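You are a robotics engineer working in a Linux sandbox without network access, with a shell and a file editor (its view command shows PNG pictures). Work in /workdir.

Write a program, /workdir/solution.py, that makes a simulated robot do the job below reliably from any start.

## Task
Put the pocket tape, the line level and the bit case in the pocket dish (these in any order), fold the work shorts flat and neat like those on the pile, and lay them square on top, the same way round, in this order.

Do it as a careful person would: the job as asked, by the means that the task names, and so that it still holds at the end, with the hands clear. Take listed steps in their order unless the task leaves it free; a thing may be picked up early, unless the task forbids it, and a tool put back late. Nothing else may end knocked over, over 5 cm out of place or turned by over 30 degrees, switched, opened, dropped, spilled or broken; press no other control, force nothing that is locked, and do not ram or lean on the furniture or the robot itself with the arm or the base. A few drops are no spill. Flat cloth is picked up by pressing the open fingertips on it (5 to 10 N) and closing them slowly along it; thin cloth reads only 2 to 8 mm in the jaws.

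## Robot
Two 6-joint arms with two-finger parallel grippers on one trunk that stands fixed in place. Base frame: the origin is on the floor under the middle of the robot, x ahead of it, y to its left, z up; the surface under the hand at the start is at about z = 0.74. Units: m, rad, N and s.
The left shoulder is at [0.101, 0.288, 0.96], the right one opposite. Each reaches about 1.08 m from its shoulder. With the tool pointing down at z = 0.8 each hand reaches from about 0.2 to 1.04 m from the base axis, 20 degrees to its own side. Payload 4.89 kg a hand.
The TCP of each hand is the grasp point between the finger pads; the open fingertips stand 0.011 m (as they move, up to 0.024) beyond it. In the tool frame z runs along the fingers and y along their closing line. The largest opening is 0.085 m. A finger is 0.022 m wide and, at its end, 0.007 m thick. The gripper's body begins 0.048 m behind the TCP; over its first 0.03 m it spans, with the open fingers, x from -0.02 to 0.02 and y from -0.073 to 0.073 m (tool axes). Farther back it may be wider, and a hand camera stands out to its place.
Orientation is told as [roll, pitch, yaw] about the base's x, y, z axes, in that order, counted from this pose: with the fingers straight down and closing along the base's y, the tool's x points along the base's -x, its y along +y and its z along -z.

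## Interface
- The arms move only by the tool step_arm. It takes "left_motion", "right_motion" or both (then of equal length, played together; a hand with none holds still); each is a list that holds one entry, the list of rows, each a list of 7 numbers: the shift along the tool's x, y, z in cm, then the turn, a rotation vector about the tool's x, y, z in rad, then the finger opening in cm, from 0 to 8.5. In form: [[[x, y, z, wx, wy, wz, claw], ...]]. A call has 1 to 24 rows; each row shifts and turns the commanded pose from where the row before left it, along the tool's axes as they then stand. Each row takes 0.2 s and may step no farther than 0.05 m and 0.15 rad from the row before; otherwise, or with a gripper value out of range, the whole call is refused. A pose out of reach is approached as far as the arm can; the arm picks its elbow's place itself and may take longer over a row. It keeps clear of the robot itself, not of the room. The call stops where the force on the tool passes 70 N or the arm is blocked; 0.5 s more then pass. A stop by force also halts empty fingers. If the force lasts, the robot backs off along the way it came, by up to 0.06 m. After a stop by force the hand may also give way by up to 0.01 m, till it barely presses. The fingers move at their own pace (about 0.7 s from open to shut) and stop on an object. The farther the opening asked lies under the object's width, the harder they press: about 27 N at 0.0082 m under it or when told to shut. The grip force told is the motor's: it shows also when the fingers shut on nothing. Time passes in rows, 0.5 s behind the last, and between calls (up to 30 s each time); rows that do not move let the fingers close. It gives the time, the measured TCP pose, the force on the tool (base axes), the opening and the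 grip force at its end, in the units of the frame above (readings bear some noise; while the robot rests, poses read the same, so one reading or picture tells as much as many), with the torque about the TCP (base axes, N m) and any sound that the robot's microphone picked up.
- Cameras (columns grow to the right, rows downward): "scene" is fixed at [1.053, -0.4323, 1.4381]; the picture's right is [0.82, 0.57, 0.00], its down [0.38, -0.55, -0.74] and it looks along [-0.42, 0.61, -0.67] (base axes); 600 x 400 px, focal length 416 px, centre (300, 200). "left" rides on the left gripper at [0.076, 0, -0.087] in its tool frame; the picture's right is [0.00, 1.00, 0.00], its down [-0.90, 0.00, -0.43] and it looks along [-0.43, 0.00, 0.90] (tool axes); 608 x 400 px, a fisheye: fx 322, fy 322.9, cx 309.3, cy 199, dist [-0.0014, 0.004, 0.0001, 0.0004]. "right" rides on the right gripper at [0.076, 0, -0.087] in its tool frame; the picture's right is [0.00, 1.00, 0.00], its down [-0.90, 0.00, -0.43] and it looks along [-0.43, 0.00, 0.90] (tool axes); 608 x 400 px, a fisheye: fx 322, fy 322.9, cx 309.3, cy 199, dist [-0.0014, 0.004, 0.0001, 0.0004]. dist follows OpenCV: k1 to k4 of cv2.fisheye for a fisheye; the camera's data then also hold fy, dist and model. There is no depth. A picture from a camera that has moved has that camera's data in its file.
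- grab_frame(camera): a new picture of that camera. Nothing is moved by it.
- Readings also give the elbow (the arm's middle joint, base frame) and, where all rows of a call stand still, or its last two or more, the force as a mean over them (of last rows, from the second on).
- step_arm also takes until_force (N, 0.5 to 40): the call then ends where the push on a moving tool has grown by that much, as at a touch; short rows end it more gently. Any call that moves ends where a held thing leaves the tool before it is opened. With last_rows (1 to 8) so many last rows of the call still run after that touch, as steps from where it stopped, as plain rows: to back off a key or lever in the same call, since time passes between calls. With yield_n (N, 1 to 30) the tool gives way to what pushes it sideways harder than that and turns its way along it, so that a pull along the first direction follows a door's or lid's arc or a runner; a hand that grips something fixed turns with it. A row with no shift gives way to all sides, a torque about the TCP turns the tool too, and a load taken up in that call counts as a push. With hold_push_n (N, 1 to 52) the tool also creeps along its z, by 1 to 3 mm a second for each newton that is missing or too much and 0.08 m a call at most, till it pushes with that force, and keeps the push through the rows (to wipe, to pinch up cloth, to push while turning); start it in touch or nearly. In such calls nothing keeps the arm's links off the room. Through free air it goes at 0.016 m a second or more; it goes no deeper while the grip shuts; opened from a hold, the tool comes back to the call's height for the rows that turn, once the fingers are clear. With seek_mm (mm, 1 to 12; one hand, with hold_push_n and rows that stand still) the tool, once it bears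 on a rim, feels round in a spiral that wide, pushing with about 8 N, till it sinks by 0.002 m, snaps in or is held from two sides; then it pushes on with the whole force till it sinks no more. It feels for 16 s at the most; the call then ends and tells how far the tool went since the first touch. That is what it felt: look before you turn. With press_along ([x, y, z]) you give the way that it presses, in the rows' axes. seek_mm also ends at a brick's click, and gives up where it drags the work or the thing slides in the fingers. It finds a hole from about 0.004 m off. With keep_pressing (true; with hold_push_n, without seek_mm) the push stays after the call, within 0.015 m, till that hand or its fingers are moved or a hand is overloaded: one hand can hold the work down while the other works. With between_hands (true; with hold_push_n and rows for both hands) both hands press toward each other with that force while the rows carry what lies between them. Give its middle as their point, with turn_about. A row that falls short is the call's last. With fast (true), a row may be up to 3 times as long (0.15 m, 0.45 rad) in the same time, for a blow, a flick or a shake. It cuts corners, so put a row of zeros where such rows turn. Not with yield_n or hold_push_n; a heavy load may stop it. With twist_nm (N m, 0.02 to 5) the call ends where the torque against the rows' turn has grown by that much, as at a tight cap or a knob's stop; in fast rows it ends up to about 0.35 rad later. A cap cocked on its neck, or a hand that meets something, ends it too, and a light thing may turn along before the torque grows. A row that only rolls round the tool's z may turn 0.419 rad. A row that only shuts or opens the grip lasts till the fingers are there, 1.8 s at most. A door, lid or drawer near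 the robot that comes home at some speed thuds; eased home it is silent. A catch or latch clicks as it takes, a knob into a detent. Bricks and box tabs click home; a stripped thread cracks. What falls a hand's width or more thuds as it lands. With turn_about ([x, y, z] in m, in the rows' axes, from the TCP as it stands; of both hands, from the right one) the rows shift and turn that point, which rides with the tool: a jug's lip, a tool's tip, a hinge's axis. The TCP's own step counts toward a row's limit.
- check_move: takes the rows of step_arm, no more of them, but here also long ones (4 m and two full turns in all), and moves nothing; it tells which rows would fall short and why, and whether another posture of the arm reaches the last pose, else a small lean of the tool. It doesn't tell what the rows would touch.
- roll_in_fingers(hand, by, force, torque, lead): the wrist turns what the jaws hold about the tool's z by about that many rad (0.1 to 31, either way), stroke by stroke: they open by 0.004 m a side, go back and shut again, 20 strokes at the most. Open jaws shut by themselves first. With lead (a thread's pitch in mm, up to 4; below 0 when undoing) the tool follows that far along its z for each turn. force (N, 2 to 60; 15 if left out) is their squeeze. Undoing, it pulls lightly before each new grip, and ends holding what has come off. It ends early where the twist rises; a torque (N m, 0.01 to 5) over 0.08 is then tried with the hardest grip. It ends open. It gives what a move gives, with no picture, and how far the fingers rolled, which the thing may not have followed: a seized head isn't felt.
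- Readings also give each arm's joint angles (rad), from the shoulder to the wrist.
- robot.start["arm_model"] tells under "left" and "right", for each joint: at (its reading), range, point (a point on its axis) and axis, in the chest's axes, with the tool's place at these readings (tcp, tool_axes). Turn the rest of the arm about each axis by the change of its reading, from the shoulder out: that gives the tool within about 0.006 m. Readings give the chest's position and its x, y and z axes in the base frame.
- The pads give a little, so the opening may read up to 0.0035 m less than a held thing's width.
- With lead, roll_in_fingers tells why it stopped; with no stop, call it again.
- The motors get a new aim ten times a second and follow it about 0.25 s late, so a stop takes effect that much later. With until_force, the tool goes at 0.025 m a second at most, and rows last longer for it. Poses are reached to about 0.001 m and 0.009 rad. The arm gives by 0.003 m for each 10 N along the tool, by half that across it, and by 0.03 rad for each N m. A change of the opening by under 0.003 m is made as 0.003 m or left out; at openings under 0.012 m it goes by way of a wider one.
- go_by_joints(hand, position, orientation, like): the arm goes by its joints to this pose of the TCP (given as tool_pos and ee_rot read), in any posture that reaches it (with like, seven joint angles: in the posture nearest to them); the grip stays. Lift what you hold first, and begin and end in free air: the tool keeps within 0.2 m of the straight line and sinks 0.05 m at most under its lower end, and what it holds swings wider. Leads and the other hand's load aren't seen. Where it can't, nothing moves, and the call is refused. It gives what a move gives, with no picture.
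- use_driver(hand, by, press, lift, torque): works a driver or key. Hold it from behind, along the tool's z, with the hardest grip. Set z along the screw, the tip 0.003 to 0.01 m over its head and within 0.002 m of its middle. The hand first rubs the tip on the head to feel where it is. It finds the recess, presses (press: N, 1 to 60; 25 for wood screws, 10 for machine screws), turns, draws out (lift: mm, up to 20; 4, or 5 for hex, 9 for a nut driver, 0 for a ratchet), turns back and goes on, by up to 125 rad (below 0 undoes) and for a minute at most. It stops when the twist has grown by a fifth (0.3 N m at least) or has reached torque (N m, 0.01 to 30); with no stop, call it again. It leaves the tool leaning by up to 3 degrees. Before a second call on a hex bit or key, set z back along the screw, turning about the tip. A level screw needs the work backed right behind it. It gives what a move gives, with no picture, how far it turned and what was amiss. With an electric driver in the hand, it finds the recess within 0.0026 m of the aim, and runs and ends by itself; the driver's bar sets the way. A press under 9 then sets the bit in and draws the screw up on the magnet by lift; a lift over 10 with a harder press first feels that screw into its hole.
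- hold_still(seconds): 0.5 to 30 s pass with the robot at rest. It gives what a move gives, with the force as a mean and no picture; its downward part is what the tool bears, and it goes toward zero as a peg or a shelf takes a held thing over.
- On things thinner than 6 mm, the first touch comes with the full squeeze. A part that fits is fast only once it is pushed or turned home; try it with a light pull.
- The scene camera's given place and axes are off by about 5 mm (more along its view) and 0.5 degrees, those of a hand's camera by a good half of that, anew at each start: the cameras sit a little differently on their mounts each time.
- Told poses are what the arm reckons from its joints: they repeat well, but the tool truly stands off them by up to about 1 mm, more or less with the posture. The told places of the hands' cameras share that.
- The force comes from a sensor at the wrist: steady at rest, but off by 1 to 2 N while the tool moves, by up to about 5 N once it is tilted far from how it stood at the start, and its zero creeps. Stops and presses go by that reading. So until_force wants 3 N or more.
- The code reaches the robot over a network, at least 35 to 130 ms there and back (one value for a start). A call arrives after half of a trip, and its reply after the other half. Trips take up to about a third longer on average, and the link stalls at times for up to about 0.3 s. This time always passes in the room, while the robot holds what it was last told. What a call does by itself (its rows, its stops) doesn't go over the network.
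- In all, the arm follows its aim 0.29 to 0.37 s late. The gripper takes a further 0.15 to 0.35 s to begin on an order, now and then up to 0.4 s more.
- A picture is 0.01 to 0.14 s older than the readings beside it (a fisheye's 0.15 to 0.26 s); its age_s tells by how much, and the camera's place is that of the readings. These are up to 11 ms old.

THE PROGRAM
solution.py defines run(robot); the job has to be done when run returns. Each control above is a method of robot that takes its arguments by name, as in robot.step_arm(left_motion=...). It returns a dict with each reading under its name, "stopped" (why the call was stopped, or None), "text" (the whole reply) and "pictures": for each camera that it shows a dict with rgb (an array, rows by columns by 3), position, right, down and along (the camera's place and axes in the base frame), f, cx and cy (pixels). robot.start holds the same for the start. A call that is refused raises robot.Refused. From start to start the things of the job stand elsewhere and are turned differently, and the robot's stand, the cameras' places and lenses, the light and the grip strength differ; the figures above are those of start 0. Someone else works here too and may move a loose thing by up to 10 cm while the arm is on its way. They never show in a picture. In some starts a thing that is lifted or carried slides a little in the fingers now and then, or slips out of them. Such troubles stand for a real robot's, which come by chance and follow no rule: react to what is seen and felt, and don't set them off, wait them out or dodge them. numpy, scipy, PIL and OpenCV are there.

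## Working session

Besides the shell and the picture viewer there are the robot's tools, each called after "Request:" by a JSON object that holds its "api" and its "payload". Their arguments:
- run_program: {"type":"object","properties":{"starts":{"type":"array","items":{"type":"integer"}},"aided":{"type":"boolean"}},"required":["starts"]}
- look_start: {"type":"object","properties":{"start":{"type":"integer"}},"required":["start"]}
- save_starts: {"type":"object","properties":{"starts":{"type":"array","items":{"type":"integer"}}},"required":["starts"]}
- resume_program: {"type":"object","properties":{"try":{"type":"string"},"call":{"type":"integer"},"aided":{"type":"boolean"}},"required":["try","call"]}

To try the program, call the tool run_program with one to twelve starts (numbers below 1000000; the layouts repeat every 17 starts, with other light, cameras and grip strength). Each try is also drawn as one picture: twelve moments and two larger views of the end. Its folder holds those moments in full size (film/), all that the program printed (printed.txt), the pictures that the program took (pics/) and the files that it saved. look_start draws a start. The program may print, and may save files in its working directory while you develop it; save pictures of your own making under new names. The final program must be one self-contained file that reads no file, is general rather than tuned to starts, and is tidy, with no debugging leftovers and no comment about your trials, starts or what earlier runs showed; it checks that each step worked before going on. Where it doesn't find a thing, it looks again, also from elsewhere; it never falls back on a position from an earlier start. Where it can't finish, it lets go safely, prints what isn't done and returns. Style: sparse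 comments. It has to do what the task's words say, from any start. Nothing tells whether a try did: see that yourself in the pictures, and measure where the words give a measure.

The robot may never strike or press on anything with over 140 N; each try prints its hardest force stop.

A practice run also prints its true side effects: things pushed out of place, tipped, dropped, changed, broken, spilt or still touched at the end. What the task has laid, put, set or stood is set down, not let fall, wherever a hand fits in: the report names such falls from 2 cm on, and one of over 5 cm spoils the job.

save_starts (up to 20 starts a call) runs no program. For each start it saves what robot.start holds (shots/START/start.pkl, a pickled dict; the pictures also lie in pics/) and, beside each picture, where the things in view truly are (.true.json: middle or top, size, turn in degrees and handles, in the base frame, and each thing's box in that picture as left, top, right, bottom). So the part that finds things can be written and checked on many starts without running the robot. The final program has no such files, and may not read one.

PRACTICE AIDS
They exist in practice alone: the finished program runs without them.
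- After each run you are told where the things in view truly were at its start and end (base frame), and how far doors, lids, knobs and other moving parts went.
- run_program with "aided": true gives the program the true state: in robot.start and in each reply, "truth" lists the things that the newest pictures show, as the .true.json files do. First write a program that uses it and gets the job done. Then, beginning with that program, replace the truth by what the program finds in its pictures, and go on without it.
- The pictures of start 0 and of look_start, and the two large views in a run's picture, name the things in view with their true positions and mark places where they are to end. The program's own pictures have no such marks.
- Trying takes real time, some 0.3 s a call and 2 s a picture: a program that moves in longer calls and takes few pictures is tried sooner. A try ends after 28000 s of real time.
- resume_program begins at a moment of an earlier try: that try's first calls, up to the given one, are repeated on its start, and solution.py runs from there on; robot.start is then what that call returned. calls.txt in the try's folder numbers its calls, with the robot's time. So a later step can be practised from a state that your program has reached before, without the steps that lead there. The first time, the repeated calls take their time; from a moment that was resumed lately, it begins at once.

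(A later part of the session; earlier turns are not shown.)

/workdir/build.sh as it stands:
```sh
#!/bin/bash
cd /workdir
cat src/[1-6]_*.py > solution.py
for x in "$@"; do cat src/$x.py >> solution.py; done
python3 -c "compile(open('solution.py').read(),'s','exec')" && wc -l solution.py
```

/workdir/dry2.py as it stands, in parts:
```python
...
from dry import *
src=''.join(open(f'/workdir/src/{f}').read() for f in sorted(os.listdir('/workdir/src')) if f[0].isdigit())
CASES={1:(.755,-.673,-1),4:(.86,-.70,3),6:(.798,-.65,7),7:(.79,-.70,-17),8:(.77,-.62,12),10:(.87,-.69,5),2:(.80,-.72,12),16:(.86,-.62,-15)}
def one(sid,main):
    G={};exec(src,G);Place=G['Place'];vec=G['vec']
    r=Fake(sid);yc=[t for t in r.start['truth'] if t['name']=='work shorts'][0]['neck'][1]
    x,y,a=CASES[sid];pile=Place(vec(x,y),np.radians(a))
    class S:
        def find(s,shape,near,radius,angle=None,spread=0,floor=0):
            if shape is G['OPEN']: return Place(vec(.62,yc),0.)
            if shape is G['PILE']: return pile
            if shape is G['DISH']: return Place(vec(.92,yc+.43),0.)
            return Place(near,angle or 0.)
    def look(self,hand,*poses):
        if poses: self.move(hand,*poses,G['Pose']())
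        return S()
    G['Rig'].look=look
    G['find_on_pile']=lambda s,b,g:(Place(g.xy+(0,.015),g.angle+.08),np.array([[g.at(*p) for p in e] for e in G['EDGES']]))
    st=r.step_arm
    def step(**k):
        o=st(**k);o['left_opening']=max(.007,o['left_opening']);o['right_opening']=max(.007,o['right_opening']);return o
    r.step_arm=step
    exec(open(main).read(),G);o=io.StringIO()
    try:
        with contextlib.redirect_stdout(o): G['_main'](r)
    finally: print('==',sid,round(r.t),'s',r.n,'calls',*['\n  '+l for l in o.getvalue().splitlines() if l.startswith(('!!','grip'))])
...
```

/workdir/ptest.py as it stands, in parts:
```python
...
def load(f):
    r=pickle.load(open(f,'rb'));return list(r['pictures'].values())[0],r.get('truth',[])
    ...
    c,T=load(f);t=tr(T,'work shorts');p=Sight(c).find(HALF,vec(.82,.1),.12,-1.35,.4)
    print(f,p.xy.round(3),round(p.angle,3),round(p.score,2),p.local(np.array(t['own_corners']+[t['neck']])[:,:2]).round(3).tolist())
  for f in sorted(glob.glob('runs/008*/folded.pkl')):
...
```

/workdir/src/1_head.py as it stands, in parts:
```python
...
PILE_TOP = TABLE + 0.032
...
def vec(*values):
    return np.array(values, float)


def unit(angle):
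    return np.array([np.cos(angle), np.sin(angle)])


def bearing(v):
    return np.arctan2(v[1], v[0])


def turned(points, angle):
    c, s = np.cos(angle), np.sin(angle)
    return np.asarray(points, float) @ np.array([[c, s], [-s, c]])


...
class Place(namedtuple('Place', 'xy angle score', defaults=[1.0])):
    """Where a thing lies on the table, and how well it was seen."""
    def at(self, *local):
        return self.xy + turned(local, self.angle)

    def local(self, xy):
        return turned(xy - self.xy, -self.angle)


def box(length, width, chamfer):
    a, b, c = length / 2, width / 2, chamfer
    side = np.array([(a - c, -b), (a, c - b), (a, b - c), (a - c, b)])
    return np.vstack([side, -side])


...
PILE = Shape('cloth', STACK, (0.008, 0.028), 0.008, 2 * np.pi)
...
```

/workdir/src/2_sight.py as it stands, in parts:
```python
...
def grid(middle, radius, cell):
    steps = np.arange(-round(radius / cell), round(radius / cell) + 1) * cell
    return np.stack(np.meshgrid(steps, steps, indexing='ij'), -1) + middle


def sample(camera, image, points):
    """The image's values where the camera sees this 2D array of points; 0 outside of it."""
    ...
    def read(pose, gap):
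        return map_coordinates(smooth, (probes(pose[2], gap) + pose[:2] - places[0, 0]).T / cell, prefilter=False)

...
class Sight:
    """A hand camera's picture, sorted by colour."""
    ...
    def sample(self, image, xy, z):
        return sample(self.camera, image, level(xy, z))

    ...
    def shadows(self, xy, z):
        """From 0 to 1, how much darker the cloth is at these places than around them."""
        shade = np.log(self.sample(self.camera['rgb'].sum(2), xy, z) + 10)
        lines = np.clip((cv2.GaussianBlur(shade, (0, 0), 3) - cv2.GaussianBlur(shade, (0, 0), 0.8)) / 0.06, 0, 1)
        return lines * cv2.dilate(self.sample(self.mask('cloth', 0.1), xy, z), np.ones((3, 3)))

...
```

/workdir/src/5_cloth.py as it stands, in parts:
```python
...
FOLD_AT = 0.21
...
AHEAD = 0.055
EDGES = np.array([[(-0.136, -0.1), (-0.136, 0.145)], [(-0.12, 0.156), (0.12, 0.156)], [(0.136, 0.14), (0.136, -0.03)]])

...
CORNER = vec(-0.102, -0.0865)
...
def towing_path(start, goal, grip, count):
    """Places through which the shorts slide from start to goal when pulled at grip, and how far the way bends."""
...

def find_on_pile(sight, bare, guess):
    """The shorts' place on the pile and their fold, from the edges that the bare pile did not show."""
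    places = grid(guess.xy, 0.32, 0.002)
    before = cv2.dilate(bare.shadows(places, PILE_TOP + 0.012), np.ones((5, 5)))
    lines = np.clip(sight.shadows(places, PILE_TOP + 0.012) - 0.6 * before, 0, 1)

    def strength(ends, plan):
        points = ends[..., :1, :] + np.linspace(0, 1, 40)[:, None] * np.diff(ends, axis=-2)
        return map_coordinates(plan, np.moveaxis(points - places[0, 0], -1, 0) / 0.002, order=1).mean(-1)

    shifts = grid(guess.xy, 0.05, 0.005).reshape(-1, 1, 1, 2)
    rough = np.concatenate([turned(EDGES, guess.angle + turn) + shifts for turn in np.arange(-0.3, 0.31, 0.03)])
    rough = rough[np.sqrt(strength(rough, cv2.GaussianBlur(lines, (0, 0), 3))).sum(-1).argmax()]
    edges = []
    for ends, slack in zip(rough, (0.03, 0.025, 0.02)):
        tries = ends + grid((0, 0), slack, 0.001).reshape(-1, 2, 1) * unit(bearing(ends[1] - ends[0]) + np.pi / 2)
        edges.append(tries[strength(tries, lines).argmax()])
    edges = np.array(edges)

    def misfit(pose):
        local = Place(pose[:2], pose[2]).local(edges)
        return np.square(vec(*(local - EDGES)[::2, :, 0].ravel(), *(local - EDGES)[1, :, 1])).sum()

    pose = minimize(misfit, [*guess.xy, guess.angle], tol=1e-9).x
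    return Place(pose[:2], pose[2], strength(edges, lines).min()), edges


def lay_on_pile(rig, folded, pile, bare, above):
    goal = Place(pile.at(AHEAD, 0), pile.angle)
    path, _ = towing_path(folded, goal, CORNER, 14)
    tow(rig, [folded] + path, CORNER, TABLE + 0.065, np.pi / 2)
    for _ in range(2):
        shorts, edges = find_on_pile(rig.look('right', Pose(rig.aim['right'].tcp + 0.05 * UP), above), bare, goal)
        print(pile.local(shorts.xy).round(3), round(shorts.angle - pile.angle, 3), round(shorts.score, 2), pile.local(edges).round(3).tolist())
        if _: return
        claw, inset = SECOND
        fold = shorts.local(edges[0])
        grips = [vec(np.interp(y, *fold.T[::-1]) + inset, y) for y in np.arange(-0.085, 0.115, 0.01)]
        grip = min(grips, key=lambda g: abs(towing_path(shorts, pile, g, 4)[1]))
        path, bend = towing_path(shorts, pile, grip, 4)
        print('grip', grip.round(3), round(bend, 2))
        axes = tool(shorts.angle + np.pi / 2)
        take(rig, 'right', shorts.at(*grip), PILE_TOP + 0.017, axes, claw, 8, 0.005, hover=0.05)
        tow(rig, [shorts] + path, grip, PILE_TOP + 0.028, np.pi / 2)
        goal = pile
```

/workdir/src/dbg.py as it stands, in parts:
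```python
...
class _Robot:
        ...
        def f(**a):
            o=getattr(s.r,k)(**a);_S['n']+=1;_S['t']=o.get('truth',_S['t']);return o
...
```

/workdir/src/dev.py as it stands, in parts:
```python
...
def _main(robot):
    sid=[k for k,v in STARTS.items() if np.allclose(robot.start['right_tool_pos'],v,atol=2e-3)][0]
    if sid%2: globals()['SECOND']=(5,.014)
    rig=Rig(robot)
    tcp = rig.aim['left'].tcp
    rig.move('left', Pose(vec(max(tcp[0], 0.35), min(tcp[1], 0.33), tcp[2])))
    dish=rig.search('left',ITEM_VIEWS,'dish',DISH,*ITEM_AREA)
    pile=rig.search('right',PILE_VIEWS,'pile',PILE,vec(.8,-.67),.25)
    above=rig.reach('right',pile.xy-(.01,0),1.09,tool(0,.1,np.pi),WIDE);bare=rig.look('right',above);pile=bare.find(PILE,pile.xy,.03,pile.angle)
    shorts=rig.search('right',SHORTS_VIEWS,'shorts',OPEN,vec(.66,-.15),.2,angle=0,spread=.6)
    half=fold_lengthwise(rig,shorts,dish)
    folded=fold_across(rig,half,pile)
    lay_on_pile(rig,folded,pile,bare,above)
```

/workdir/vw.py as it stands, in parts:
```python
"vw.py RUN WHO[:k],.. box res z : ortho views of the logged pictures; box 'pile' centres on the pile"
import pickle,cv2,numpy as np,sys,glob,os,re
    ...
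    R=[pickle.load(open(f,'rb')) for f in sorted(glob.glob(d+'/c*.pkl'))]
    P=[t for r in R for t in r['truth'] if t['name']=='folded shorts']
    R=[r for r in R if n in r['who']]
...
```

View /workdir/v/a.png

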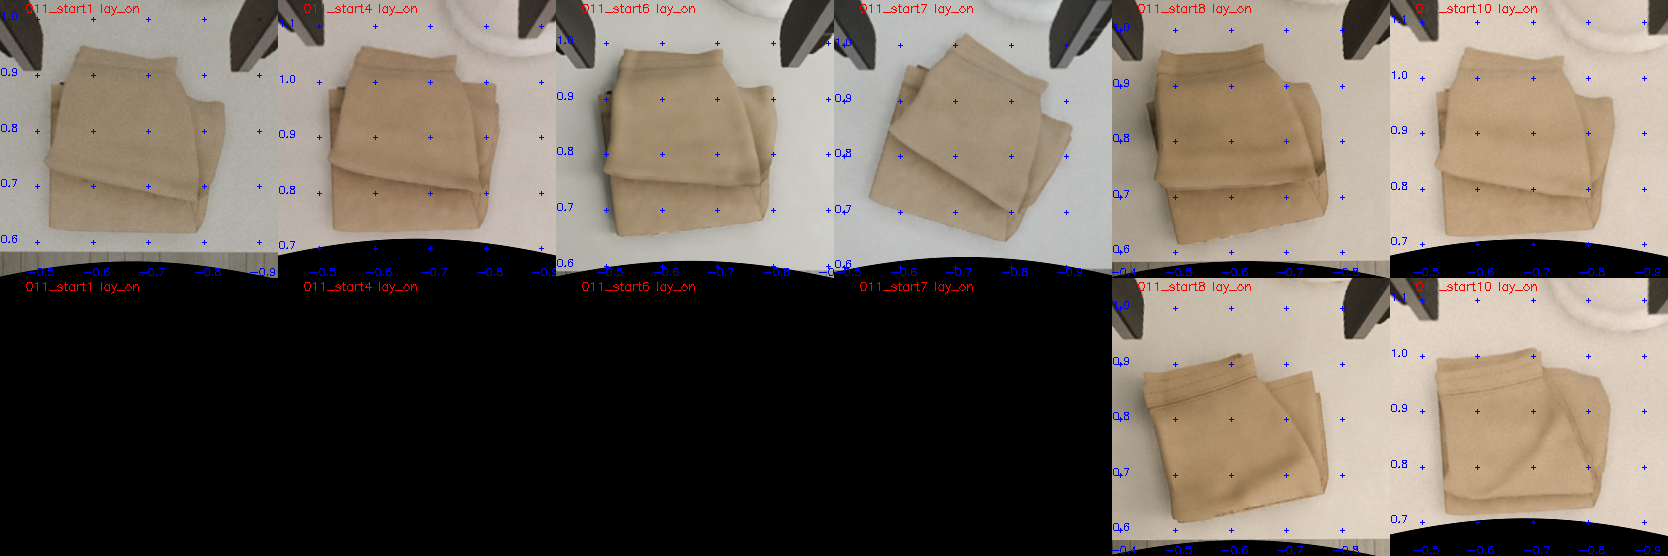

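```bash
cd /workdir && python3 - <<'E'
s=open('src/5_cloth.py').read()
a=s.index("def find_on_pile");b=s.index("def lay_on_pile")
s=s[:a]+'''def find_on_pile(sight, bare, guess):
    """The shorts' place on the pile and their two folds, from the edges that the bare pile did not show."""
    places = grid(guess.xy, 0.32, 0.002)
    before = cv2.dilate(bare.shadows(places, PILE_TOP + 0.012), np.ones((5, 5)))
    lines = np.clip(sight.shadows(places, PILE_TOP + 0.012) - 0.8 * before, 0, 1)

    def strength(ends, plan):
        points = ends[..., :1, :] + np.linspace(0, 1, 40)[:, None] * np.diff(ends, axis=-2)
        return map_coordinates(plan, np.moveaxis(points - places[0, 0], -1, 0) / 0.002, order=1).mean(-1)

    shifts = grid(guess.xy, 0.045, 0.005).reshape(-1, 1, 1, 2)
    rough = np.concatenate([turned(FOLDS, guess.angle + turn) + shifts for turn in np.arange(-0.3, 0.31, 0.03)])
    rough = rough[np.sqrt(strength(rough, cv2.GaussianBlur(lines, (0, 0), 2.5))).sum(-1).argmax()]
    folds = []
    for ends in rough:
        tries = ends + grid((0, 0), 0.015, 0.001).reshape(-1, 2, 1) * unit(bearing(ends[1] - ends[0]) + np.pi / 2)
        folds.append(tries[strength(tries, lines).argmax()])
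    folds = np.array(folds)
    (a, b), (c, d) = folds
    angle = bearing(turned(b - a, -np.pi / 2) + d - c)
    corner = a + (b - a) * np.linalg.solve(np.c_[b - a, c - d], c - a)[0]
    return Place(corner - turned((FOLDS[0, 0, 0], FOLDS[1, 0, 1]), angle), angle, strength(folds, lines).min()), folds


'''+s[b:]
s=s.replace("EDGES = np.array([[(-0.136, -0.1), (-0.136, 0.145)], [(-0.12, 0.156), (0.12, 0.156)], [(0.136, 0.14), (0.136, -0.03)]])","FOLDS = np.array([[(-0.136, -0.1), (-0.136, 0.145)], [(-0.125, 0.156), (0.07, 0.156)]])")
open('src/5_cloth.py','w').write(s)
E
sed -i "s/G\['EDGES'\]/G['FOLDS']/" dry2.py
cat > etest3.py <<'E'
import pickle,json,glob,sys,os,re
exec(''.join(open(f'/workdir/src/{f}').read() for f in sorted(os.listdir('/workdir/src')) if f[0].isdigit()))
ims=[]
for d in sorted(glob.glob(f'runs/{sys.argv[1]}*'),key=lambda d:int(re.findall(r'\d+',d)[1])):
    R=[pickle.load(open(f,'rb')) for f in sorted(glob.glob(d+'/c*.pkl'))]
    L=[r for r in R if 'lay_on' in r['who']]
    if not L: continue
    b=[r for r in R if np.allclose(r['aim']['right'][0],L[0]['aim']['right'][0],atol=.004) and 'right' in r['pictures']][0];bare=Sight(b['pictures']['right'])
    P=bare.find(PILE,vec(.8,-.67),.2)
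    t=max([t for t in b['truth'] if t['name']=='folded shorts'],key=lambda t:t['centre'][2]);T=Place(vec(*t['centre'][:2]),np.radians(t['yaw']+90))
    for k,r in enumerate(L):
        s=Sight(r['pictures']['right'])
        p,e=find_on_pile(s,bare,Place(P.at(AHEAD*(k==0),0),P.angle))
        w=[t for t in r['truth'] if t['name']=='work shorts'][0]
        print(d[5:],k,'psi',round(P.angle,2),P.local(p.xy).round(3),round(p.angle-P.angle,3),'s',round(p.score,2),'angles',round(bearing(e[0,1]-e[0,0])-np.pi/2-P.angle,3),round(bearing(e[1,1]-e[1,0])-P.angle,3),(T.local(np.array(w['corners'])[:,:2])*1e3).round().astype(int).tolist())
        g=grid((0.02,0),.22,.0016)[::-1,::-1];im=np.ascontiguousarray(s.sample(s.camera['rgb'],P.xy+turned(g,P.angle),.784).astype(np.uint8)[:,:,::-1])
        px=lambda q:tuple(int(round(v)) for v in((g[0,0]-P.local(q))/.0016)[::-1])
        for a,c in e: cv2.line(im,px(a),px(c),(0,0,255),1)
        cv2.polylines(im,[np.array([px(P.at(*q)) for q in box(.278,.317,0)])],True,(255,0,0),1)
        cv2.putText(im,d[5:],(3,12),0,.4,(0,0,255),1);ims.append((k,im))
ims=[i for k,i in sorted(ims,key=lambda a:a[0])]
while len(ims)%6: ims.append(ims[0]*0)
cv2.imwrite('v/a.png',np.vstack([np.hstack(ims[i:i+6]) for i in range(0,len(ims),6)]))
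E
python3 etest3.py 011
```

```text
011_start1 0 psi -0.02 [ 0.075 -0.018] -0.187 s 0.27 angles -0.188 -0.185 [[-16, 154], [-67, -129], [114, -176], [219, 110]]
011_start4 0 psi 0.03 [ 0.073 -0.019] -0.263 s 0.41 angles -0.199 -0.342 [[-2, 151], [-69, -116], [143, -169], [230, 95]]
011_start6 0 psi 0.12 [ 0.073 -0.02 ] -0.237 s 0.53 angles -0.202 -0.282 [[-11, 153], [-71, -114], [117, -179], [227, 101]]
011_start7 0 psi -0.3 [ 0.072 -0.039] -0.32 s 0.47 angles -0.278 -0.372 [[2, 145], [-78, -117], [116, -189], [235, 72]]
011_start8 0 psi 0.21 [ 0.072 -0.008] -0.189 s 0.33 angles -0.156 -0.231 [[231, 111], [-23, 151], [-70, -109], [110, -154]]
011_start8 1 psi 0.21 [ 0.004 -0.005] -0.005 s 0.17 angles -0.012 0.005 [[137, 150], [-120, 151], [-127, -112], [82, -138]]
011_start10 0 psi 0.06 [ 0.069 -0.022] -0.265 s 0.33 angles -0.236 -0.301 [[-7, 156], [-83, -109], [108, -181], [228, 100]]
011_start10 1 psi 0.06 [ 0.029 -0.016] 0.02 s 0.2 angles -0.012 0.061 [[146, 147], [-85, 151], [-108, -116], [106, -156]]
```

View /workdir/v/a.png

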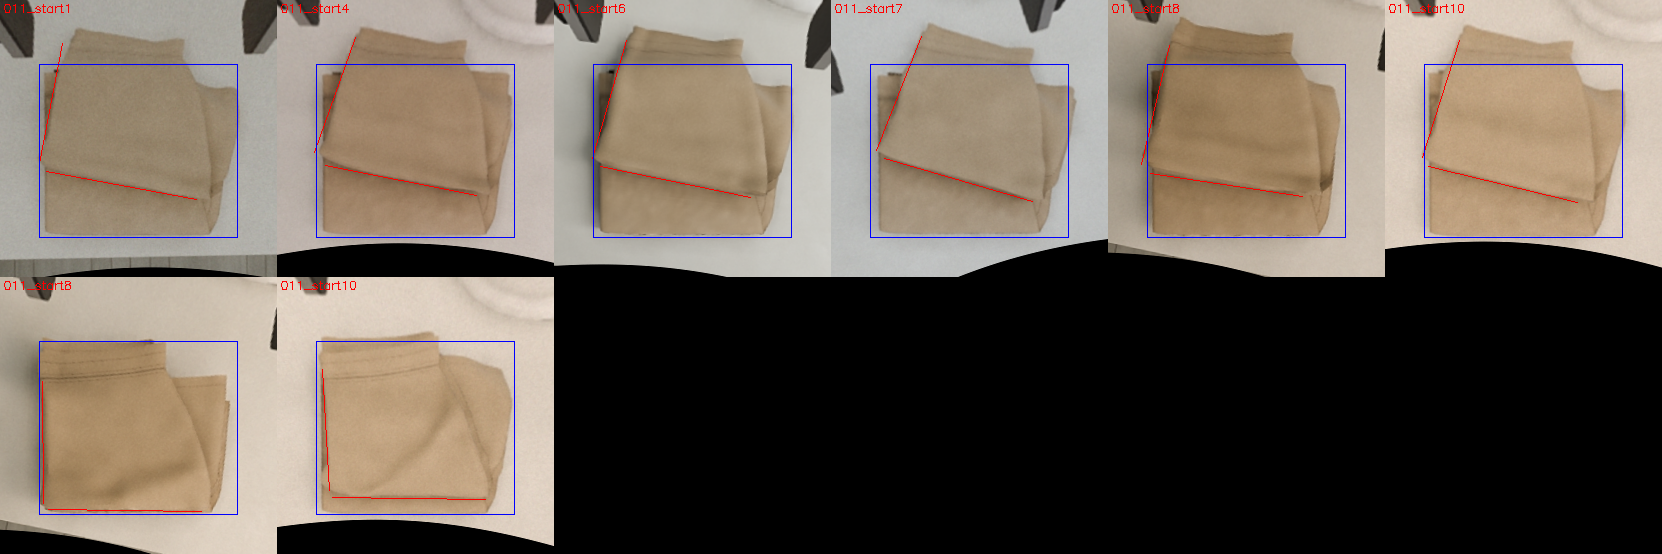

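```bash
cd /workdir && cat > fit2.py <<'E'
import pickle,json,glob,sys,os,re
exec(''.join(open(f'/workdir/src/{f}').read() for f in sorted(os.listdir('/workdir/src')) if f[0].isdigit()))
from scipy.optimize import least_squares
D=[]
for d in sorted(glob.glob(f'runs/011*'),key=lambda d:int(re.findall(r'\d+',d)[1])):
    R=[pickle.load(open(f,'rb')) for f in sorted(glob.glob(d+'/c*.pkl'))]
    L=[r for r in R if 'lay_on' in r['who']];F=[r for r in R if 'fold_across' in r['who']][0];H=[r for r in R if 'fold_length' in r['who']][0]
    b=[r for r in R if np.allclose(r['aim']['right'][0],L[0]['aim']['right'][0],atol=.004) and 'right' in r['pictures']][0];bare=Sight(b['pictures']['right'])
    P=bare.find(PILE,vec(.8,-.67),.2)
    g0=vec(.9,P.xy[1]+.33);f=Place(g0-turned(CORNER,.95),.95)
    path=[g0]+[p.at(*CORNER) for p in towing_path(f,Place(P.at(.055,0),P.angle),CORNER,14)[0]]
    W=lambda r:[t for t in r['truth'] if t['name']=='work shorts'][0]
    pts=lambda r:np.array(W(r)['own_corners']+[W(r)['neck']]+W(r)['corners'])[:,:2]
    c=np.array(W(L[0])['corners'])[:,:2];l=P.local(c);N=c[np.argmax(l@(-1,1))];C=vec(*W(L[0])['neck'][:2]);Rr=c[np.argmax(l@(-1,-1))]
    a=(bearing(C-N)+bearing(N-Rr)-np.pi/2)/2
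    print(d[5:],'top_z',[W(r)['top_z'] for r in [H,F]+L],'a',round(a-P.angle,3))
    print('  laid ',(Place(g0,.95).local(pts(F))*1e3).round().astype(int).tolist())
    print('  towed',(Place(path[-1],a).local(pts(L[0]))*1e3).round().astype(int).tolist())
    D.append((path,a))
def sim(way,off,d,a):
    w=way[0]+unit(a+off)*d
    for p,q in zip(way,way[1:]):
        for t in np.linspace(0,1,11)[1:]:
            g=p+(q-p)*t;w=g+(w-g)/np.linalg.norm(w-g)*d
    return bearing(w-g)-off
for L in(.14,.17,.2,.23):
    r=least_squares(lambda x:[sim(w,x[0],L,.95)-a for w,a in D],[1.]);print(L,r.x.round(3),r.fun.round(3))
E
python3 fit2.py; python3 -c "
import cv2;im=cv2.imread('runs/011_start8/film.png');print(im.shape);cv2.imwrite('v/a.png',im[im.shape[0]*55//100:])"
```

```text
011_start1 top_z [0.765, 0.793, 0.807] a -0.177
  laid  [[162, -67], [129, -66], [235, 50], [220, 45], [229, 237], [229, 237], [-21, 239], [-13, -47], [162, -67]]
  towed [[177, -58], [149, -53], [240, 52], [228, 53], [229, 242], [-10, 243], [-9, -44], [177, -58], [229, 242]]
011_start4 top_z [0.767, 0.793, 0.81] a -0.237
  laid  [[188, -39], [132, -59], [221, 58], [213, 52], [220, 244], [220, 244], [-26, 241], [-19, -47], [188, -39]]
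  towed [[204, -31], [166, -44], [235, 58], [226, 57], [226, 246], [-13, 245], [-15, -30], [204, -31], [226, 246]]
011_start6 top_z [0.765, 0.796, 0.811] a -0.218
  laid  [[160, -69], [136, -70], [231, 44], [217, 46], [232, 234], [232, 234], [-22, 240], [-11, -51], [160, -69]]
  towed [[178, -54], [155, -55], [235, 52], [222, 58], [225, 243], [-19, 242], [-20, -32], [178, -54], [225, 243]]
011_start7 top_z [0.767, 0.797, 0.808] a -0.299
  laid  [[162, -60], [145, -68], [217, 37], [205, 43], [223, 230], [223, 230], [-23, 234], [-9, -59], [162, -60]]
  towed [[185, -53], [169, -62], [226, 37], [213, 47], [221, 231], [-23, 232], [-23, -42], [185, -53], [221, 231]]
011_start8 top_z [0.768, 0.796, 0.808, 0.813] a -0.17
  laid  [[154, -55], [141, -57], [239, 43], [226, 51], [239, 237], [239, 237], [-31, 234], [-6, -49], [154, -55]]
  towed [[165, -43], [155, -40], [242, 46], [233, 61], [240, 239], [240, 239], [-17, 236], [-20, -28], [165, -43]]
011_start10 top_z [0.769, 0.793, 0.807, 0.804] a -0.245
  laid  [[164, -62], [142, -66], [224, 61], [216, 55], [223, 247], [223, 247], [-24, 245], [-4, -51], [164, -62]]
  towed [[176, -50], [156, -50], [232, 61], [222, 63], [222, 253], [-20, 247], [-26, -29], [176, -50], [222, 253]]
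0.14 [0.947] [-0.027 -0.022  0.024  0.006  0.022 -0.002]
0.17 [1.056] [-0.039 -0.003  0.009  0.04  -0.018  0.011]
0.2 [1.162] [-0.048  0.011 -0.005  0.072 -0.052  0.02 ]
0.23 [1.266] [-0.055  0.022 -0.018  0.101 -0.081  0.025]
(1000, 1280, 3)
```

View /workdir/v/a.png

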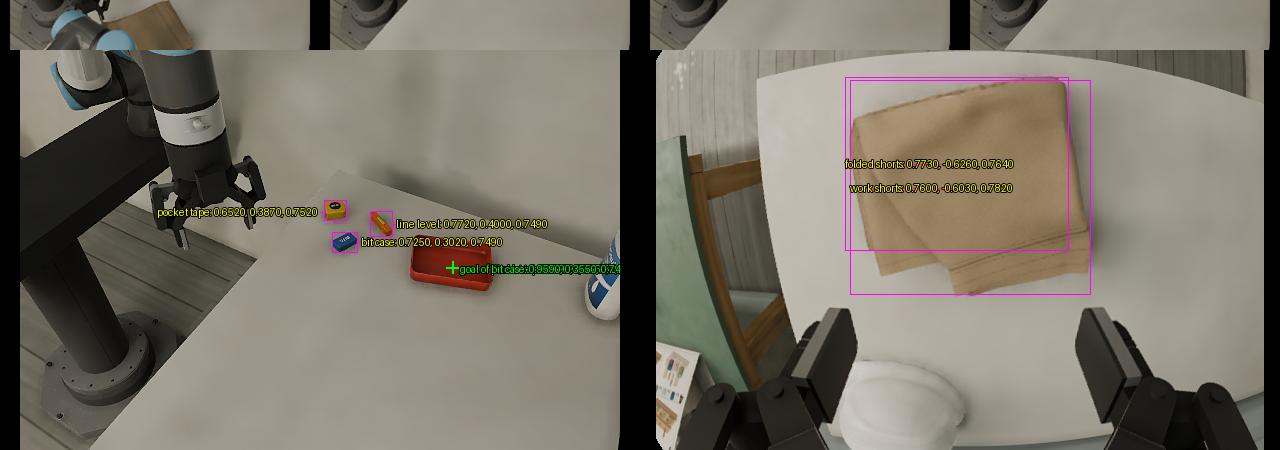

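```bash
cd /workdir
./build.sh dbg
```

```text
703 solution.py
```

Request:
{"api": "run_program", "payload": {"starts": [17,18,20,21,22,23,25,27,30,31,32,33], "aided": true}}

```text
start 17: the program ran to its end; ended at 69 s after 42 calls; force stops 0; side effects: none; picture: runs/012_start17/film.png
truly, at the start (base frame, m): pocket tape middle [0.872, 0.373, 0.752], turned 145.0 degrees; dish top [0.898, 0.254, 0.744], turned -89.0 degrees; line level middle [0.706, 0.353, 0.749], turned 51.0 degrees; bit case middle [0.671, 0.241, 0.749], turned 122.0 degrees; work shorts middle [0.858, -0.14, 0.743], its own corners (two of the hem, then the upper outer ends) [[0.62, 0.177, 0.747], [0.62, -0.457, 0.746], [1.1, -0.338, 0.747], [1.099, 0.055, 0.751]], the middle of its top edge [1.1, -0.14, 0.742], 100% lying open
truly, at the end (base frame, m): pocket tape middle [0.85, 0.252, 0.756], turned 91.0 degrees; dish top [0.898, 0.254, 0.744], turned -89.0 degrees; line level middle [0.895, 0.257, 0.753], turned 91.0 degrees; bit case middle [0.942, 0.256, 0.753], turned -179.0 degrees; work shorts middle [0.858, -0.14, 0.743], its own corners (two of the hem, then the upper outer ends) [[0.62, 0.177, 0.747], [0.62, -0.457, 0.746], [1.1, -0.338, 0.747], [1.099, 0.055, 0.751]], the middle of its top edge [1.1, -0.14, 0.742], 100% lying open; pocket dish middle [0.898, 0.254, 0.755], turned -89.0 degrees
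missing []

start 18: the program ran to its end; ended at 69 s after 42 calls; force stops 0; side effects: none; picture: runs/012_start18/film.png
truly, at the start (base frame, m): pocket tape middle [0.722, 0.221, 0.752], turned 10.0 degrees; dish top [0.869, 0.304, 0.744], turned -72.0 degrees; line level middle [0.711, 0.303, 0.749], turned -30.0 degrees; bit case middle [0.737, 0.435, 0.749], turned 79.0 degrees; work shorts middle [0.858, -0.14, 0.743], its own corners (two of the hem, then the upper outer ends) [[0.62, 0.177, 0.747], [0.62, -0.457, 0.746], [1.1, -0.338, 0.747], [1.099, 0.055, 0.751]], the middle of its top edge [1.1, -0.14, 0.742], 100% lying open; pocket dish middle [0.869, 0.304, 0.755], turned -72.0 degrees
truly, at the end (base frame, m): pocket tape middle [0.828, 0.294, 0.756], turned -72.0 degrees; dish top [0.869, 0.304, 0.744], turned -72.0 degrees; line level middle [0.871, 0.306, 0.753], turned -71.0 degrees; bit case middle [0.914, 0.32, 0.753], turned 18.0 degrees; work shorts middle [0.858, -0.14, 0.743], its own corners (two of the hem, then the upper outer ends) [[0.62, 0.177, 0.747], [0.62, -0.457, 0.746], [1.1, -0.338, 0.747], [1.099, 0.055, 0.751]], the middle of its top edge [1.1, -0.14, 0.742], 100% lying open; pocket dish middle [0.869, 0.304, 0.755], turned -72.0 degrees
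missing []

start 20: the program ran to its end; ended at 74 s after 42 calls; force stops 0; side effects: none; picture: runs/012_start20/film.png
truly, at the start (base frame, m): pocket tape middle [0.657, 0.228, 0.752], turned 57.0 degrees; dish top [0.887, 0.253, 0.744], turned -76.0 degrees; line level middle [0.899, 0.398, 0.749], turned -8.0 degrees; bit case middle [0.681, 0.333, 0.749], turned -89.0 degrees; work shorts middle [0.858, -0.14, 0.743], its own corners (two of the hem, then the upper outer ends) [[0.62, 0.177, 0.747], [0.62, -0.457, 0.746], [1.1, -0.338, 0.747], [1.099, 0.055, 0.751]], the middle of its top edge [1.1, -0.14, 0.742], 100% lying open
truly, at the end (base frame, m): pocket tape middle [0.844, 0.242, 0.756], turned 104.0 degrees; dish top [0.887, 0.253, 0.744], turned -76.0 degrees; line level middle [0.887, 0.253, 0.753], turned -76.0 degrees; bit case middle [0.929, 0.265, 0.753], turned -166.0 degrees; work shorts middle [0.858, -0.14, 0.743], its own corners (two of the hem, then the upper outer ends) [[0.62, 0.177, 0.747], [0.62, -0.457, 0.746], [1.1, -0.338, 0.747], [1.099, 0.055, 0.751]], the middle of its top edge [1.1, -0.14, 0.742], 100% lying open; pocket dish middle [0.887, 0.253, 0.755], turned -76.0 degrees
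missing []

start 21: the program ran to its end; ended at 68 s after 42 calls; force stops 0; side effects: none; picture: runs/012_start21/film.png
truly, at the start (base frame, m): pocket tape middle [0.755, 0.159, 0.752], turned -57.0 degrees; dish top [0.953, 0.234, 0.744], turned -118.0 degrees; line level middle [0.739, 0.356, 0.749], turned -77.0 degrees; bit case middle [0.649, 0.212, 0.749], turned -86.0 degrees; work shorts middle [0.858, -0.19, 0.743], its own corners (two of the hem, then the upper outer ends) [[0.62, 0.127, 0.747], [0.62, -0.507, 0.746], [1.1, -0.388, 0.747], [1.099, 0.005, 0.751]], the middle of its top edge [1.1, -0.19, 0.742], 100% lying open
truly, at the end (base frame, m): pocket tape middle [0.916, 0.255, 0.756], turned -30.0 degrees; dish top [0.953, 0.234, 0.744], turned -118.0 degrees; line level middle [0.956, 0.228, 0.753], turned -118.0 degrees; bit case middle [0.995, 0.212, 0.753], turned -28.0 degrees; work shorts middle [0.858, -0.19, 0.743], its own corners (two of the hem, then the upper outer ends) [[0.62, 0.127, 0.747], [0.62, -0.507, 0.746], [1.1, -0.388, 0.747], [1.099, 0.005, 0.751]], the middle of its top edge [1.1, -0.19, 0.742], 100% lying open; pocket dish middle [0.953, 0.234, 0.755], turned -118.0 degrees
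missing []

start 22: the program ran to its end; ended at 64 s after 42 calls; force stops 0; side effects: none; picture: runs/012_start22/film.png
truly, at the start (base frame, m): pocket tape middle [0.646, 0.201, 0.752], turned -77.0 degrees; dish top [0.82, 0.207, 0.744], turned -85.0 degrees; line level middle [0.649, 0.306, 0.749], turned -2.0 degrees; bit case middle [0.763, 0.323, 0.749], turned 147.0 degrees; work shorts middle [0.858, -0.19, 0.743], its own corners (two of the hem, then the upper outer ends) [[0.62, 0.127, 0.747], [0.62, -0.507, 0.746], [1.1, -0.388, 0.747], [1.099, 0.005, 0.751]], the middle of its top edge [1.1, -0.19, 0.742], 100% lying open; pocket dish middle [0.82, 0.207, 0.755], turned -85.0 degrees
truly, at the end (base frame, m): pocket tape middle [0.774, 0.205, 0.756], turned -85.0 degrees; dish top [0.82, 0.207, 0.744], turned -85.0 degrees; line level middle [0.822, 0.202, 0.753], turned -85.0 degrees; bit case middle [0.864, 0.211, 0.753], turned -175.0 degrees; work shorts middle [0.858, -0.19, 0.743], its own corners (two of the hem, then the upper outer ends) [[0.62, 0.127, 0.747], [0.62, -0.507, 0.746], [1.1, -0.388, 0.747], [1.099, 0.005, 0.751]], the middle of its top edge [1.1, -0.19, 0.742], 100% lying open; pocket dish middle [0.82, 0.207, 0.755], turned -85.0 degrees
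missing []

start 23: the program ran to its end; ended at 68 s after 42 calls; force stops 0; side effects: none; picture: runs/012_start23/film.png
truly, at the start (base frame, m): pocket tape middle [0.858, 0.43, 0.752], turned -127.0 degrees; dish top [0.901, 0.25, 0.744], turned -83.0 degrees; line level middle [0.747, 0.335, 0.749], turned 70.0 degrees; bit case middle [0.624, 0.287, 0.749], turned 172.0 degrees; work shorts middle [0.858, -0.14, 0.743], its own corners (two of the hem, then the upper outer ends) [[0.62, 0.177, 0.747], [0.62, -0.457, 0.746], [1.1, -0.338, 0.747], [1.099, 0.055, 0.751]], the middle of its top edge [1.1, -0.14, 0.742], 100% lying open; pocket dish middle [0.901, 0.25, 0.755], turned -83.0 degrees
truly, at the end (base frame, m): pocket tape middle [0.857, 0.246, 0.756], turned -83.0 degrees; dish top [0.901, 0.25, 0.744], turned -83.0 degrees; line level middle [0.9, 0.251, 0.753], turned 97.0 degrees; bit case middle [0.945, 0.257, 0.753], turned -173.0 degrees; work shorts middle [0.858, -0.14, 0.743], its own corners (two of the hem, then the upper outer ends) [[0.62, 0.177, 0.747], [0.62, -0.457, 0.746], [1.1, -0.338, 0.747], [1.099, 0.055, 0.751]], the middle of its top edge [1.1, -0.14, 0.742], 100% lying open; pocket dish middle [0.901, 0.25, 0.755], turned -83.0 degrees
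missing []

start 25: the program ran to its end; ended at 67 s after 42 calls; force stops 0; side effects: none; picture: runs/012_start25/film.png
truly, at the start (base frame, m): pocket tape middle [0.652, 0.387, 0.752], turned 39.0 degrees; dish top [0.959, 0.355, 0.744], turned -72.0 degrees; line level middle [0.772, 0.4, 0.749], turned -32.0 degrees; bit case middle [0.725, 0.302, 0.749], turned -115.0 degrees; work shorts middle [0.858, -0.09, 0.743], its own corners (two of the hem, then the upper outer ends) [[0.62, 0.227, 0.747], [0.62, -0.407, 0.746], [1.1, -0.288, 0.747], [1.099, 0.105, 0.751]], the middle of its top edge [1.1, -0.09, 0.742], 100% lying open
truly, at the end (base frame, m): pocket tape middle [0.915, 0.343, 0.756], turned 18.0 degrees; dish top [0.959, 0.355, 0.744], turned -72.0 degrees; line level middle [0.959, 0.356, 0.753], turned -72.0 degrees; bit case middle [1.003, 0.373, 0.753], turned -162.0 degrees; work shorts middle [0.858, -0.09, 0.743], its own corners (two of the hem, then the upper outer ends) [[0.62, 0.227, 0.747], [0.62, -0.407, 0.746], [1.1, -0.288, 0.747], [1.099, 0.105, 0.751]], the middle of its top edge [1.1, -0.09, 0.742], 100% lying open; pocket dish middle [0.959, 0.355, 0.755], turned -72.0 degrees
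missing []

start 27: the program ran to its end; ended at 68 s after 42 calls; force stops 0; side effects: none; picture: runs/012_start27/film.png
truly, at the start (base frame, m): pocket tape middle [0.637, 0.377, 0.752], turned 68.0 degrees; dish top [0.849, 0.261, 0.744], turned -117.0 degrees; line level middle [0.624, 0.256, 0.749], turned 88.0 degrees; bit case middle [0.68, 0.188, 0.749], turned 18.0 degrees; work shorts middle [0.858, -0.19, 0.743], its own corners (two of the hem, then the upper outer ends) [[0.62, 0.127, 0.747], [0.62, -0.507, 0.746], [1.1, -0.388, 0.747], [1.099, 0.005, 0.751]], the middle of its top edge [1.1, -0.19, 0.742], 100% lying open
truly, at the end (base frame, m): pocket tape middle [0.807, 0.28, 0.756], turned 63.0 degrees; dish top [0.849, 0.261, 0.744], turned -117.0 degrees; line level middle [0.847, 0.257, 0.753], turned 63.0 degrees; bit case middle [0.889, 0.24, 0.753], turned -27.0 degrees; work shorts middle [0.858, -0.19, 0.743], its own corners (two of the hem, then the upper outer ends) [[0.62, 0.127, 0.747], [0.62, -0.507, 0.746], [1.1, -0.388, 0.747], [1.099, 0.005, 0.751]], the middle of its top edge [1.1, -0.19, 0.742], 100% lying open; pocket dish middle [0.849, 0.261, 0.755], turned -117.0 degrees
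missing []

start 30: the program ran to its end; ended at 67 s after 42 calls; force stops 0; side effects: none; picture: runs/012_start30/film.png
truly, at the start (base frame, m): pocket tape middle [0.655, 0.27, 0.752], turned 96.0 degrees; dish top [0.955, 0.235, 0.744], turned -88.0 degrees; line level middle [0.759, 0.2, 0.749], turned 79.0 degrees; bit case middle [0.645, 0.193, 0.749], turned -97.0 degrees; work shorts middle [0.858, -0.19, 0.743], its own corners (two of the hem, then the upper outer ends) [[0.62, 0.127, 0.747], [0.62, -0.507, 0.746], [1.1, -0.388, 0.747], [1.099, 0.005, 0.751]], the middle of its top edge [1.1, -0.19, 0.742], 100% lying open
truly, at the end (base frame, m): pocket tape middle [0.912, 0.231, 0.756], turned 92.0 degrees; dish top [0.955, 0.235, 0.744], turned -88.0 degrees; line level middle [0.958, 0.234, 0.753], turned 92.0 degrees; bit case middle [1.001, 0.236, 0.753], turned -178.0 degrees; work shorts middle [0.858, -0.19, 0.743], its own corners (two of the hem, then the upper outer ends) [[0.62, 0.127, 0.747], [0.62, -0.507, 0.746], [1.1, -0.388, 0.747], [1.099, 0.005, 0.751]], the middle of its top edge [1.1, -0.19, 0.742], 100% lying open; pocket dish middle [0.955, 0.235, 0.755], turned -88.0 degrees
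missing []

start 31: the program ran to its end; ended at 69 s after 42 calls; force stops 0; side effects: none; picture: runs/012_start31/film.png
truly, at the start (base frame, m): pocket tape middle [0.763, 0.296, 0.752], turned -51.0 degrees; dish top [0.934, 0.203, 0.744], turned -108.0 degrees; line level middle [0.685, 0.175, 0.749], turned 93.0 degrees; bit case middle [0.626, 0.264, 0.749], turned -116.0 degrees; work shorts middle [0.858, -0.19, 0.743], its own corners (two of the hem, then the upper outer ends) [[0.62, 0.127, 0.747], [0.62, -0.507, 0.746], [1.1, -0.388, 0.747], [1.099, 0.005, 0.751]], the middle of its top edge [1.1, -0.19, 0.742], 100% lying open
truly, at the end (base frame, m): pocket tape middle [0.892, 0.219, 0.756], turned -19.0 degrees; dish top [0.934, 0.203, 0.744], turned -108.0 degrees; line level middle [0.935, 0.203, 0.753], turned 71.0 degrees; bit case middle [0.977, 0.189, 0.753], turned 162.0 degrees; work shorts middle [0.858, -0.19, 0.743], its own corners (two of the hem, then the upper outer ends) [[0.62, 0.127, 0.747], [0.62, -0.507, 0.746], [1.1, -0.388, 0.747], [1.099, 0.005, 0.751]], the middle of its top edge [1.1, -0.19, 0.742], 100% lying open; pocket dish middle [0.934, 0.203, 0.755], turned -108.0 degrees
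missing []

start 32: the program ran to its end; ended at 65 s after 42 calls; force stops 0; side effects: none; picture: runs/012_start32/film.png
truly, at the start (base frame, m): pocket tape middle [0.696, 0.203, 0.752], turned -114.0 degrees; dish top [0.899, 0.247, 0.744], turned -121.0 degrees; line level middle [0.71, 0.309, 0.749], turned 131.0 degrees; bit case middle [0.618, 0.192, 0.749], turned -32.0 degrees; work shorts middle [0.858, -0.19, 0.743], its own corners (two of the hem, then the upper outer ends) [[0.62, 0.127, 0.747], [0.62, -0.507, 0.746], [1.1, -0.388, 0.747], [1.099, 0.005, 0.751]], the middle of its top edge [1.1, -0.19, 0.742], 100% lying open; pocket dish middle [0.899, 0.247, 0.755], turned -121.0 degrees
truly, at the end (base frame, m): pocket tape middle [0.863, 0.27, 0.756], turned -121.0 degrees; dish top [0.899, 0.247, 0.744], turned -121.0 degrees; line level middle [0.898, 0.247, 0.753], turned 60.0 degrees; bit case middle [0.94, 0.222, 0.753], turned -31.0 degrees; work shorts middle [0.858, -0.19, 0.743], its own corners (two of the hem, then the upper outer ends) [[0.62, 0.127, 0.747], [0.62, -0.507, 0.746], [1.1, -0.388, 0.747], [1.099, 0.005, 0.751]], the middle of its top edge [1.1, -0.19, 0.742], 100% lying open; pocket dish middle [0.899, 0.247, 0.755], turned -121.0 degrees
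missing []

start 33: the program ran to its end; ended at 65 s after 42 calls; force stops 0; side effects: none; picture: runs/012_start33/film.png
truly, at the start (base frame, m): pocket tape middle [0.769, 0.348, 0.752], turned -106.0 degrees; dish top [0.917, 0.314, 0.744], turned -102.0 degrees; line level middle [0.727, 0.458, 0.749], turned 155.0 degrees; bit case middle [0.641, 0.368, 0.749], turned -15.0 degrees; work shorts middle [0.858, -0.09, 0.743], its own corners (two of the hem, then the upper outer ends) [[0.62, 0.227, 0.747], [0.62, -0.407, 0.746], [1.1, -0.288, 0.747], [1.099, 0.105, 0.751]], the middle of its top edge [1.1, -0.09, 0.742], 100% lying open; pocket dish middle [0.917, 0.314, 0.755], turned -102.0 degrees
truly, at the end (base frame, m): pocket tape middle [0.876, 0.322, 0.756], turned -102.0 degrees; dish top [0.917, 0.314, 0.744], turned -102.0 degrees; line level middle [0.917, 0.311, 0.753], turned 78.0 degrees; bit case middle [0.962, 0.302, 0.753], turned -12.0 degrees; work shorts middle [0.858, -0.09, 0.743], its own corners (two of the hem, then the upper outer ends) [[0.62, 0.227, 0.747], [0.62, -0.407, 0.746], [1.1, -0.288, 0.747], [1.099, 0.105, 0.751]], the middle of its top edge [1.1, -0.09, 0.742], 100% lying open; pocket dish middle [0.917, 0.314, 0.755], turned -102.0 degrees
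missing []
```

```bash
cd /workdir && ls src && sed -n '/^def fold_across/,$p' src/5_cloth.py && grep -h "put l.*stopped" runs/012*/log.txt | awk '{print $6}' | sort | uniq -c; grep -h "find" runs/012*/log.txt | awk '{print $2, $NF}' | sort -k1,1 -k2,2n | awk '{if($1!=p){printf "\n%s:",$1;n=0};p=$1;if(n++<8)printf " %s",$2}'
```

```text
1_head.py
2_sight.py
3_arms.py
4_items.py
5_cloth.py
6_run.py
dbg.py
dev.py
def fold_across(rig, half, pile):
    """Lifts the shorts across their middle and lays them down with the waist on top. The right hand keeps hold."""
    inner, outer, angle = half.at(FOLD_AT, -0.035), half.at(FOLD_AT, -0.255), half.angle - np.pi / 2
    axes = {'left': rig.lean_to('left', inner, TABLE + 0.008, angle, angle + np.pi),
            'right': tool(angle + np.pi, 0.5, angle + np.pi)}
    rig.go({'left': [Pose(vec(0.72, 0.15, 0.92), tool(-2), 7), touching(inner, TABLE + 0.08, axes['left'], 7)],
            'right': [Pose(vec(0.55, -0.3, 0.9), axes['right'], 7), touching(outer, TABLE + 0.08, axes['right'], 7)]})
    for hand, xy in zip(HANDS, (inner, outer)):
        take(rig, hand, xy, TABLE + 0.008, axes[hand], 7, 10, 0.006)

    heading = HEADING
    laid, way = heading - np.pi / 2, -unit(heading)
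    grip = vec(LAY_X, pile.xy[1] + LAY_Y)
    end = grip - 0.11 * unit(laid)
    start, hung = end - 0.27 * way, vec(0.76, inner[1] + 0.03)
    low = {'left': tool(), 'right': tool(np.pi, 0.5, np.pi)}
    high = {'left': tool(0, 0.2), 'right': tool(np.pi)}
    carry_ridge(rig, 0.11, [((inner + outer) / 2, TABLE + 0.07, angle, low), (hung, TABLE + 0.18, angle + 0.4, low),
                            (hung, TABLE + 0.28, angle + 0.9, low)]
                + [(hung + (start - hung) * t, TABLE + 0.29, angle + 0.9 + (laid - angle - 0.9) * t, high)
                   for t in (0.33, 0.66, 1)])
    carry_ridge(rig, 0.11, [(start + way * 0.27 * t, TABLE + 0.29 - 0.265 * min(1, t / 0.87), laid, high)
                            for t in np.linspace(0, 1, 7)[1:]], 0.035)
    release(rig, ['left'], way)
    expected = grip - turned(CORNER, heading)
    sight = rig.look('left', Pose(vec(0.66, 0.0, 0.95), tool(-0.6), WIDE), Pose(vec(0.7, -0.06, 1.08), tool(-0.6, 0.1, -0.6)))
    sight.find(FOLDED, expected, 0.05, heading)
    return Place(expected, heading)


HEADING, LAY_X, LAY_Y = 0.95, 0.9, 0.33
CORNER = vec(-0.102, -0.0865)
MIDDLE = vec(-0.018, 0.022)


def towing_path(start, goal, grip, count):
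    """Places through which the shorts slide from start to goal when pulled at grip, and how far the way bends."""
    arm = MIDDLE - grip
    pivot = MIDDLE + arm * 0.009 / (arm @ arm)
    way = goal.at(*pivot) - start.at(*pivot)
    t = (np.arange(count) + 0.5) / count

    def headings(bend, t):
        return start.angle + wrap(goal.angle - start.angle) * t + bend * np.sin(np.pi * t)

    def steps(bend):
        return -unit(headings(bend, t) + bearing(arm)).T

    bend = min(np.arange(-1.2, 1.2, 0.005), key=lambda b: abs(wrap(bearing(steps(b).sum(0)) - bearing(way))))
    track = start.at(*pivot) + np.cumsum(steps(bend), 0) * np.linalg.norm(way) / np.linalg.norm(steps(bend).sum(0))
    return [Place(xy - turned(pivot, angle), angle) for xy, angle in zip(track, headings(bend, t + 0.5 / count))], bend


def tow(rig, path, grip, height, yaw):
    """Pulls the shorts along the path, sets the held edge down on the pile and lets go."""
    heights = np.minimum(height, PILE_TOP + 0.021 + 0.009 * np.arange(len(path))[::-1])
    rig.move('right', *(rig.reach('right', place.at(*grip), z, tool(min(place.angle + yaw, 2.6)))
                        for place, z in zip(path, heights)), step=0.035)
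    release(rig, ['right'], -unit(path[-1].angle))


def find_on_pile(sight, bare, guess):
    """The shorts' place on the pile and their two folds, from the edges that the bare pile did not show."""
    places = grid(guess.xy, 0.32, 0.002)
    before = cv2.dilate(bare.shadows(places, PILE_TOP + 0.012), np.ones((5, 5)))
    lines = np.clip(sight.shadows(places, PILE_TOP + 0.012) - 0.8 * before, 0, 1)

    def strength(ends, plan):
        points = ends[..., :1, :] + np.linspace(0, 1, 40)[:, None] * np.diff(ends, axis=-2)
        return map_coordinates(plan, np.moveaxis(points - places[0, 0], -1, 0) / 0.002, order=1).mean(-1)

    shifts = grid(guess.xy, 0.045, 0.005).reshape(-1, 1, 1, 2)
    rough = np.concatenate([turned(FOLDS, guess.angle + turn) + shifts for turn in np.arange(-0.3, 0.31, 0.03)])
    rough = rough[np.sqrt(strength(rough, cv2.GaussianBlur(lines, (0, 0), 2.5))).sum(-1).argmax()]
    folds = []
    for ends in rough:
        tries = ends + grid((0, 0), 0.015, 0.001).reshape(-1, 2, 1) * unit(bearing(ends[1] - ends[0]) + np.pi / 2)
        folds.append(tries[strength(tries, lines).argmax()])
    folds = np.array(folds)
    (a, b), (c, d) = folds
    angle = bearing(turned(b - a, -np.pi / 2) + d - c)
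    corner = a + (b - a) * np.linalg.solve(np.c_[b - a, c - d], c - a)[0]
    return Place(corner - turned((FOLDS[0, 0, 0], FOLDS[1, 0, 1]), angle), angle, strength(folds, lines).min()), folds


def lay_on_pile(rig, folded, pile, bare, above):
    goal = Place(pile.at(AHEAD, 0), pile.angle)
    path, _ = towing_path(folded, goal, CORNER, 14)
    tow(rig, [folded] + path, CORNER, TABLE + 0.065, np.pi / 2)
    for _ in range(2):
        shorts, edges = find_on_pile(rig.look('right', Pose(rig.aim['right'].tcp + 0.05 * UP), above), bare, goal)
        print(pile.local(shorts.xy).round(3), round(shorts.angle - pile.angle, 3), round(shorts.score, 2), pile.local(edges).round(3).tolist())
        if _: return
        claw, inset = SECOND
        fold = shorts.local(edges[0])
        grips = [vec(np.interp(y, *fold.T[::-1]) + inset, y) for y in np.arange(-0.085, 0.115, 0.01)]
        grip = min(grips, key=lambda g: abs(towing_path(shorts, pile, g, 4)[1]))
        path, bend = towing_path(shorts, pile, grip, 4)
        print('grip', grip.round(3), round(bend, 2))
        axes = tool(shorts.angle + np.pi / 2)
        take(rig, 'right', shorts.at(*grip), PILE_TOP + 0.017, axes, claw, 8, 0.005, hover=0.05)
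        tow(rig, [shorts] + path, grip, PILE_TOP + 0.028, np.pi / 2)
        goal = pile
      1 0.767]
      9 0.768]
      2 0.769]
     10 0.771]
      2 0.772]
      2 0.773]
      2 0.774]
      1 0.775]
      1 0.778]
      6 0.77]

DISH: 0.69 0.8 0.81 0.81 0.82 0.82 0.83 0.83
blue: 0.73 0.76 0.84 0.87 0.89 0.92 0.94 0.95
orange: 0.7 0.71 0.72 0.72 0.73 0.73 0.74 0.74
yellow: 0.88 0.9 0.93 0.94 0.96 0.97 0.98 0.98
```

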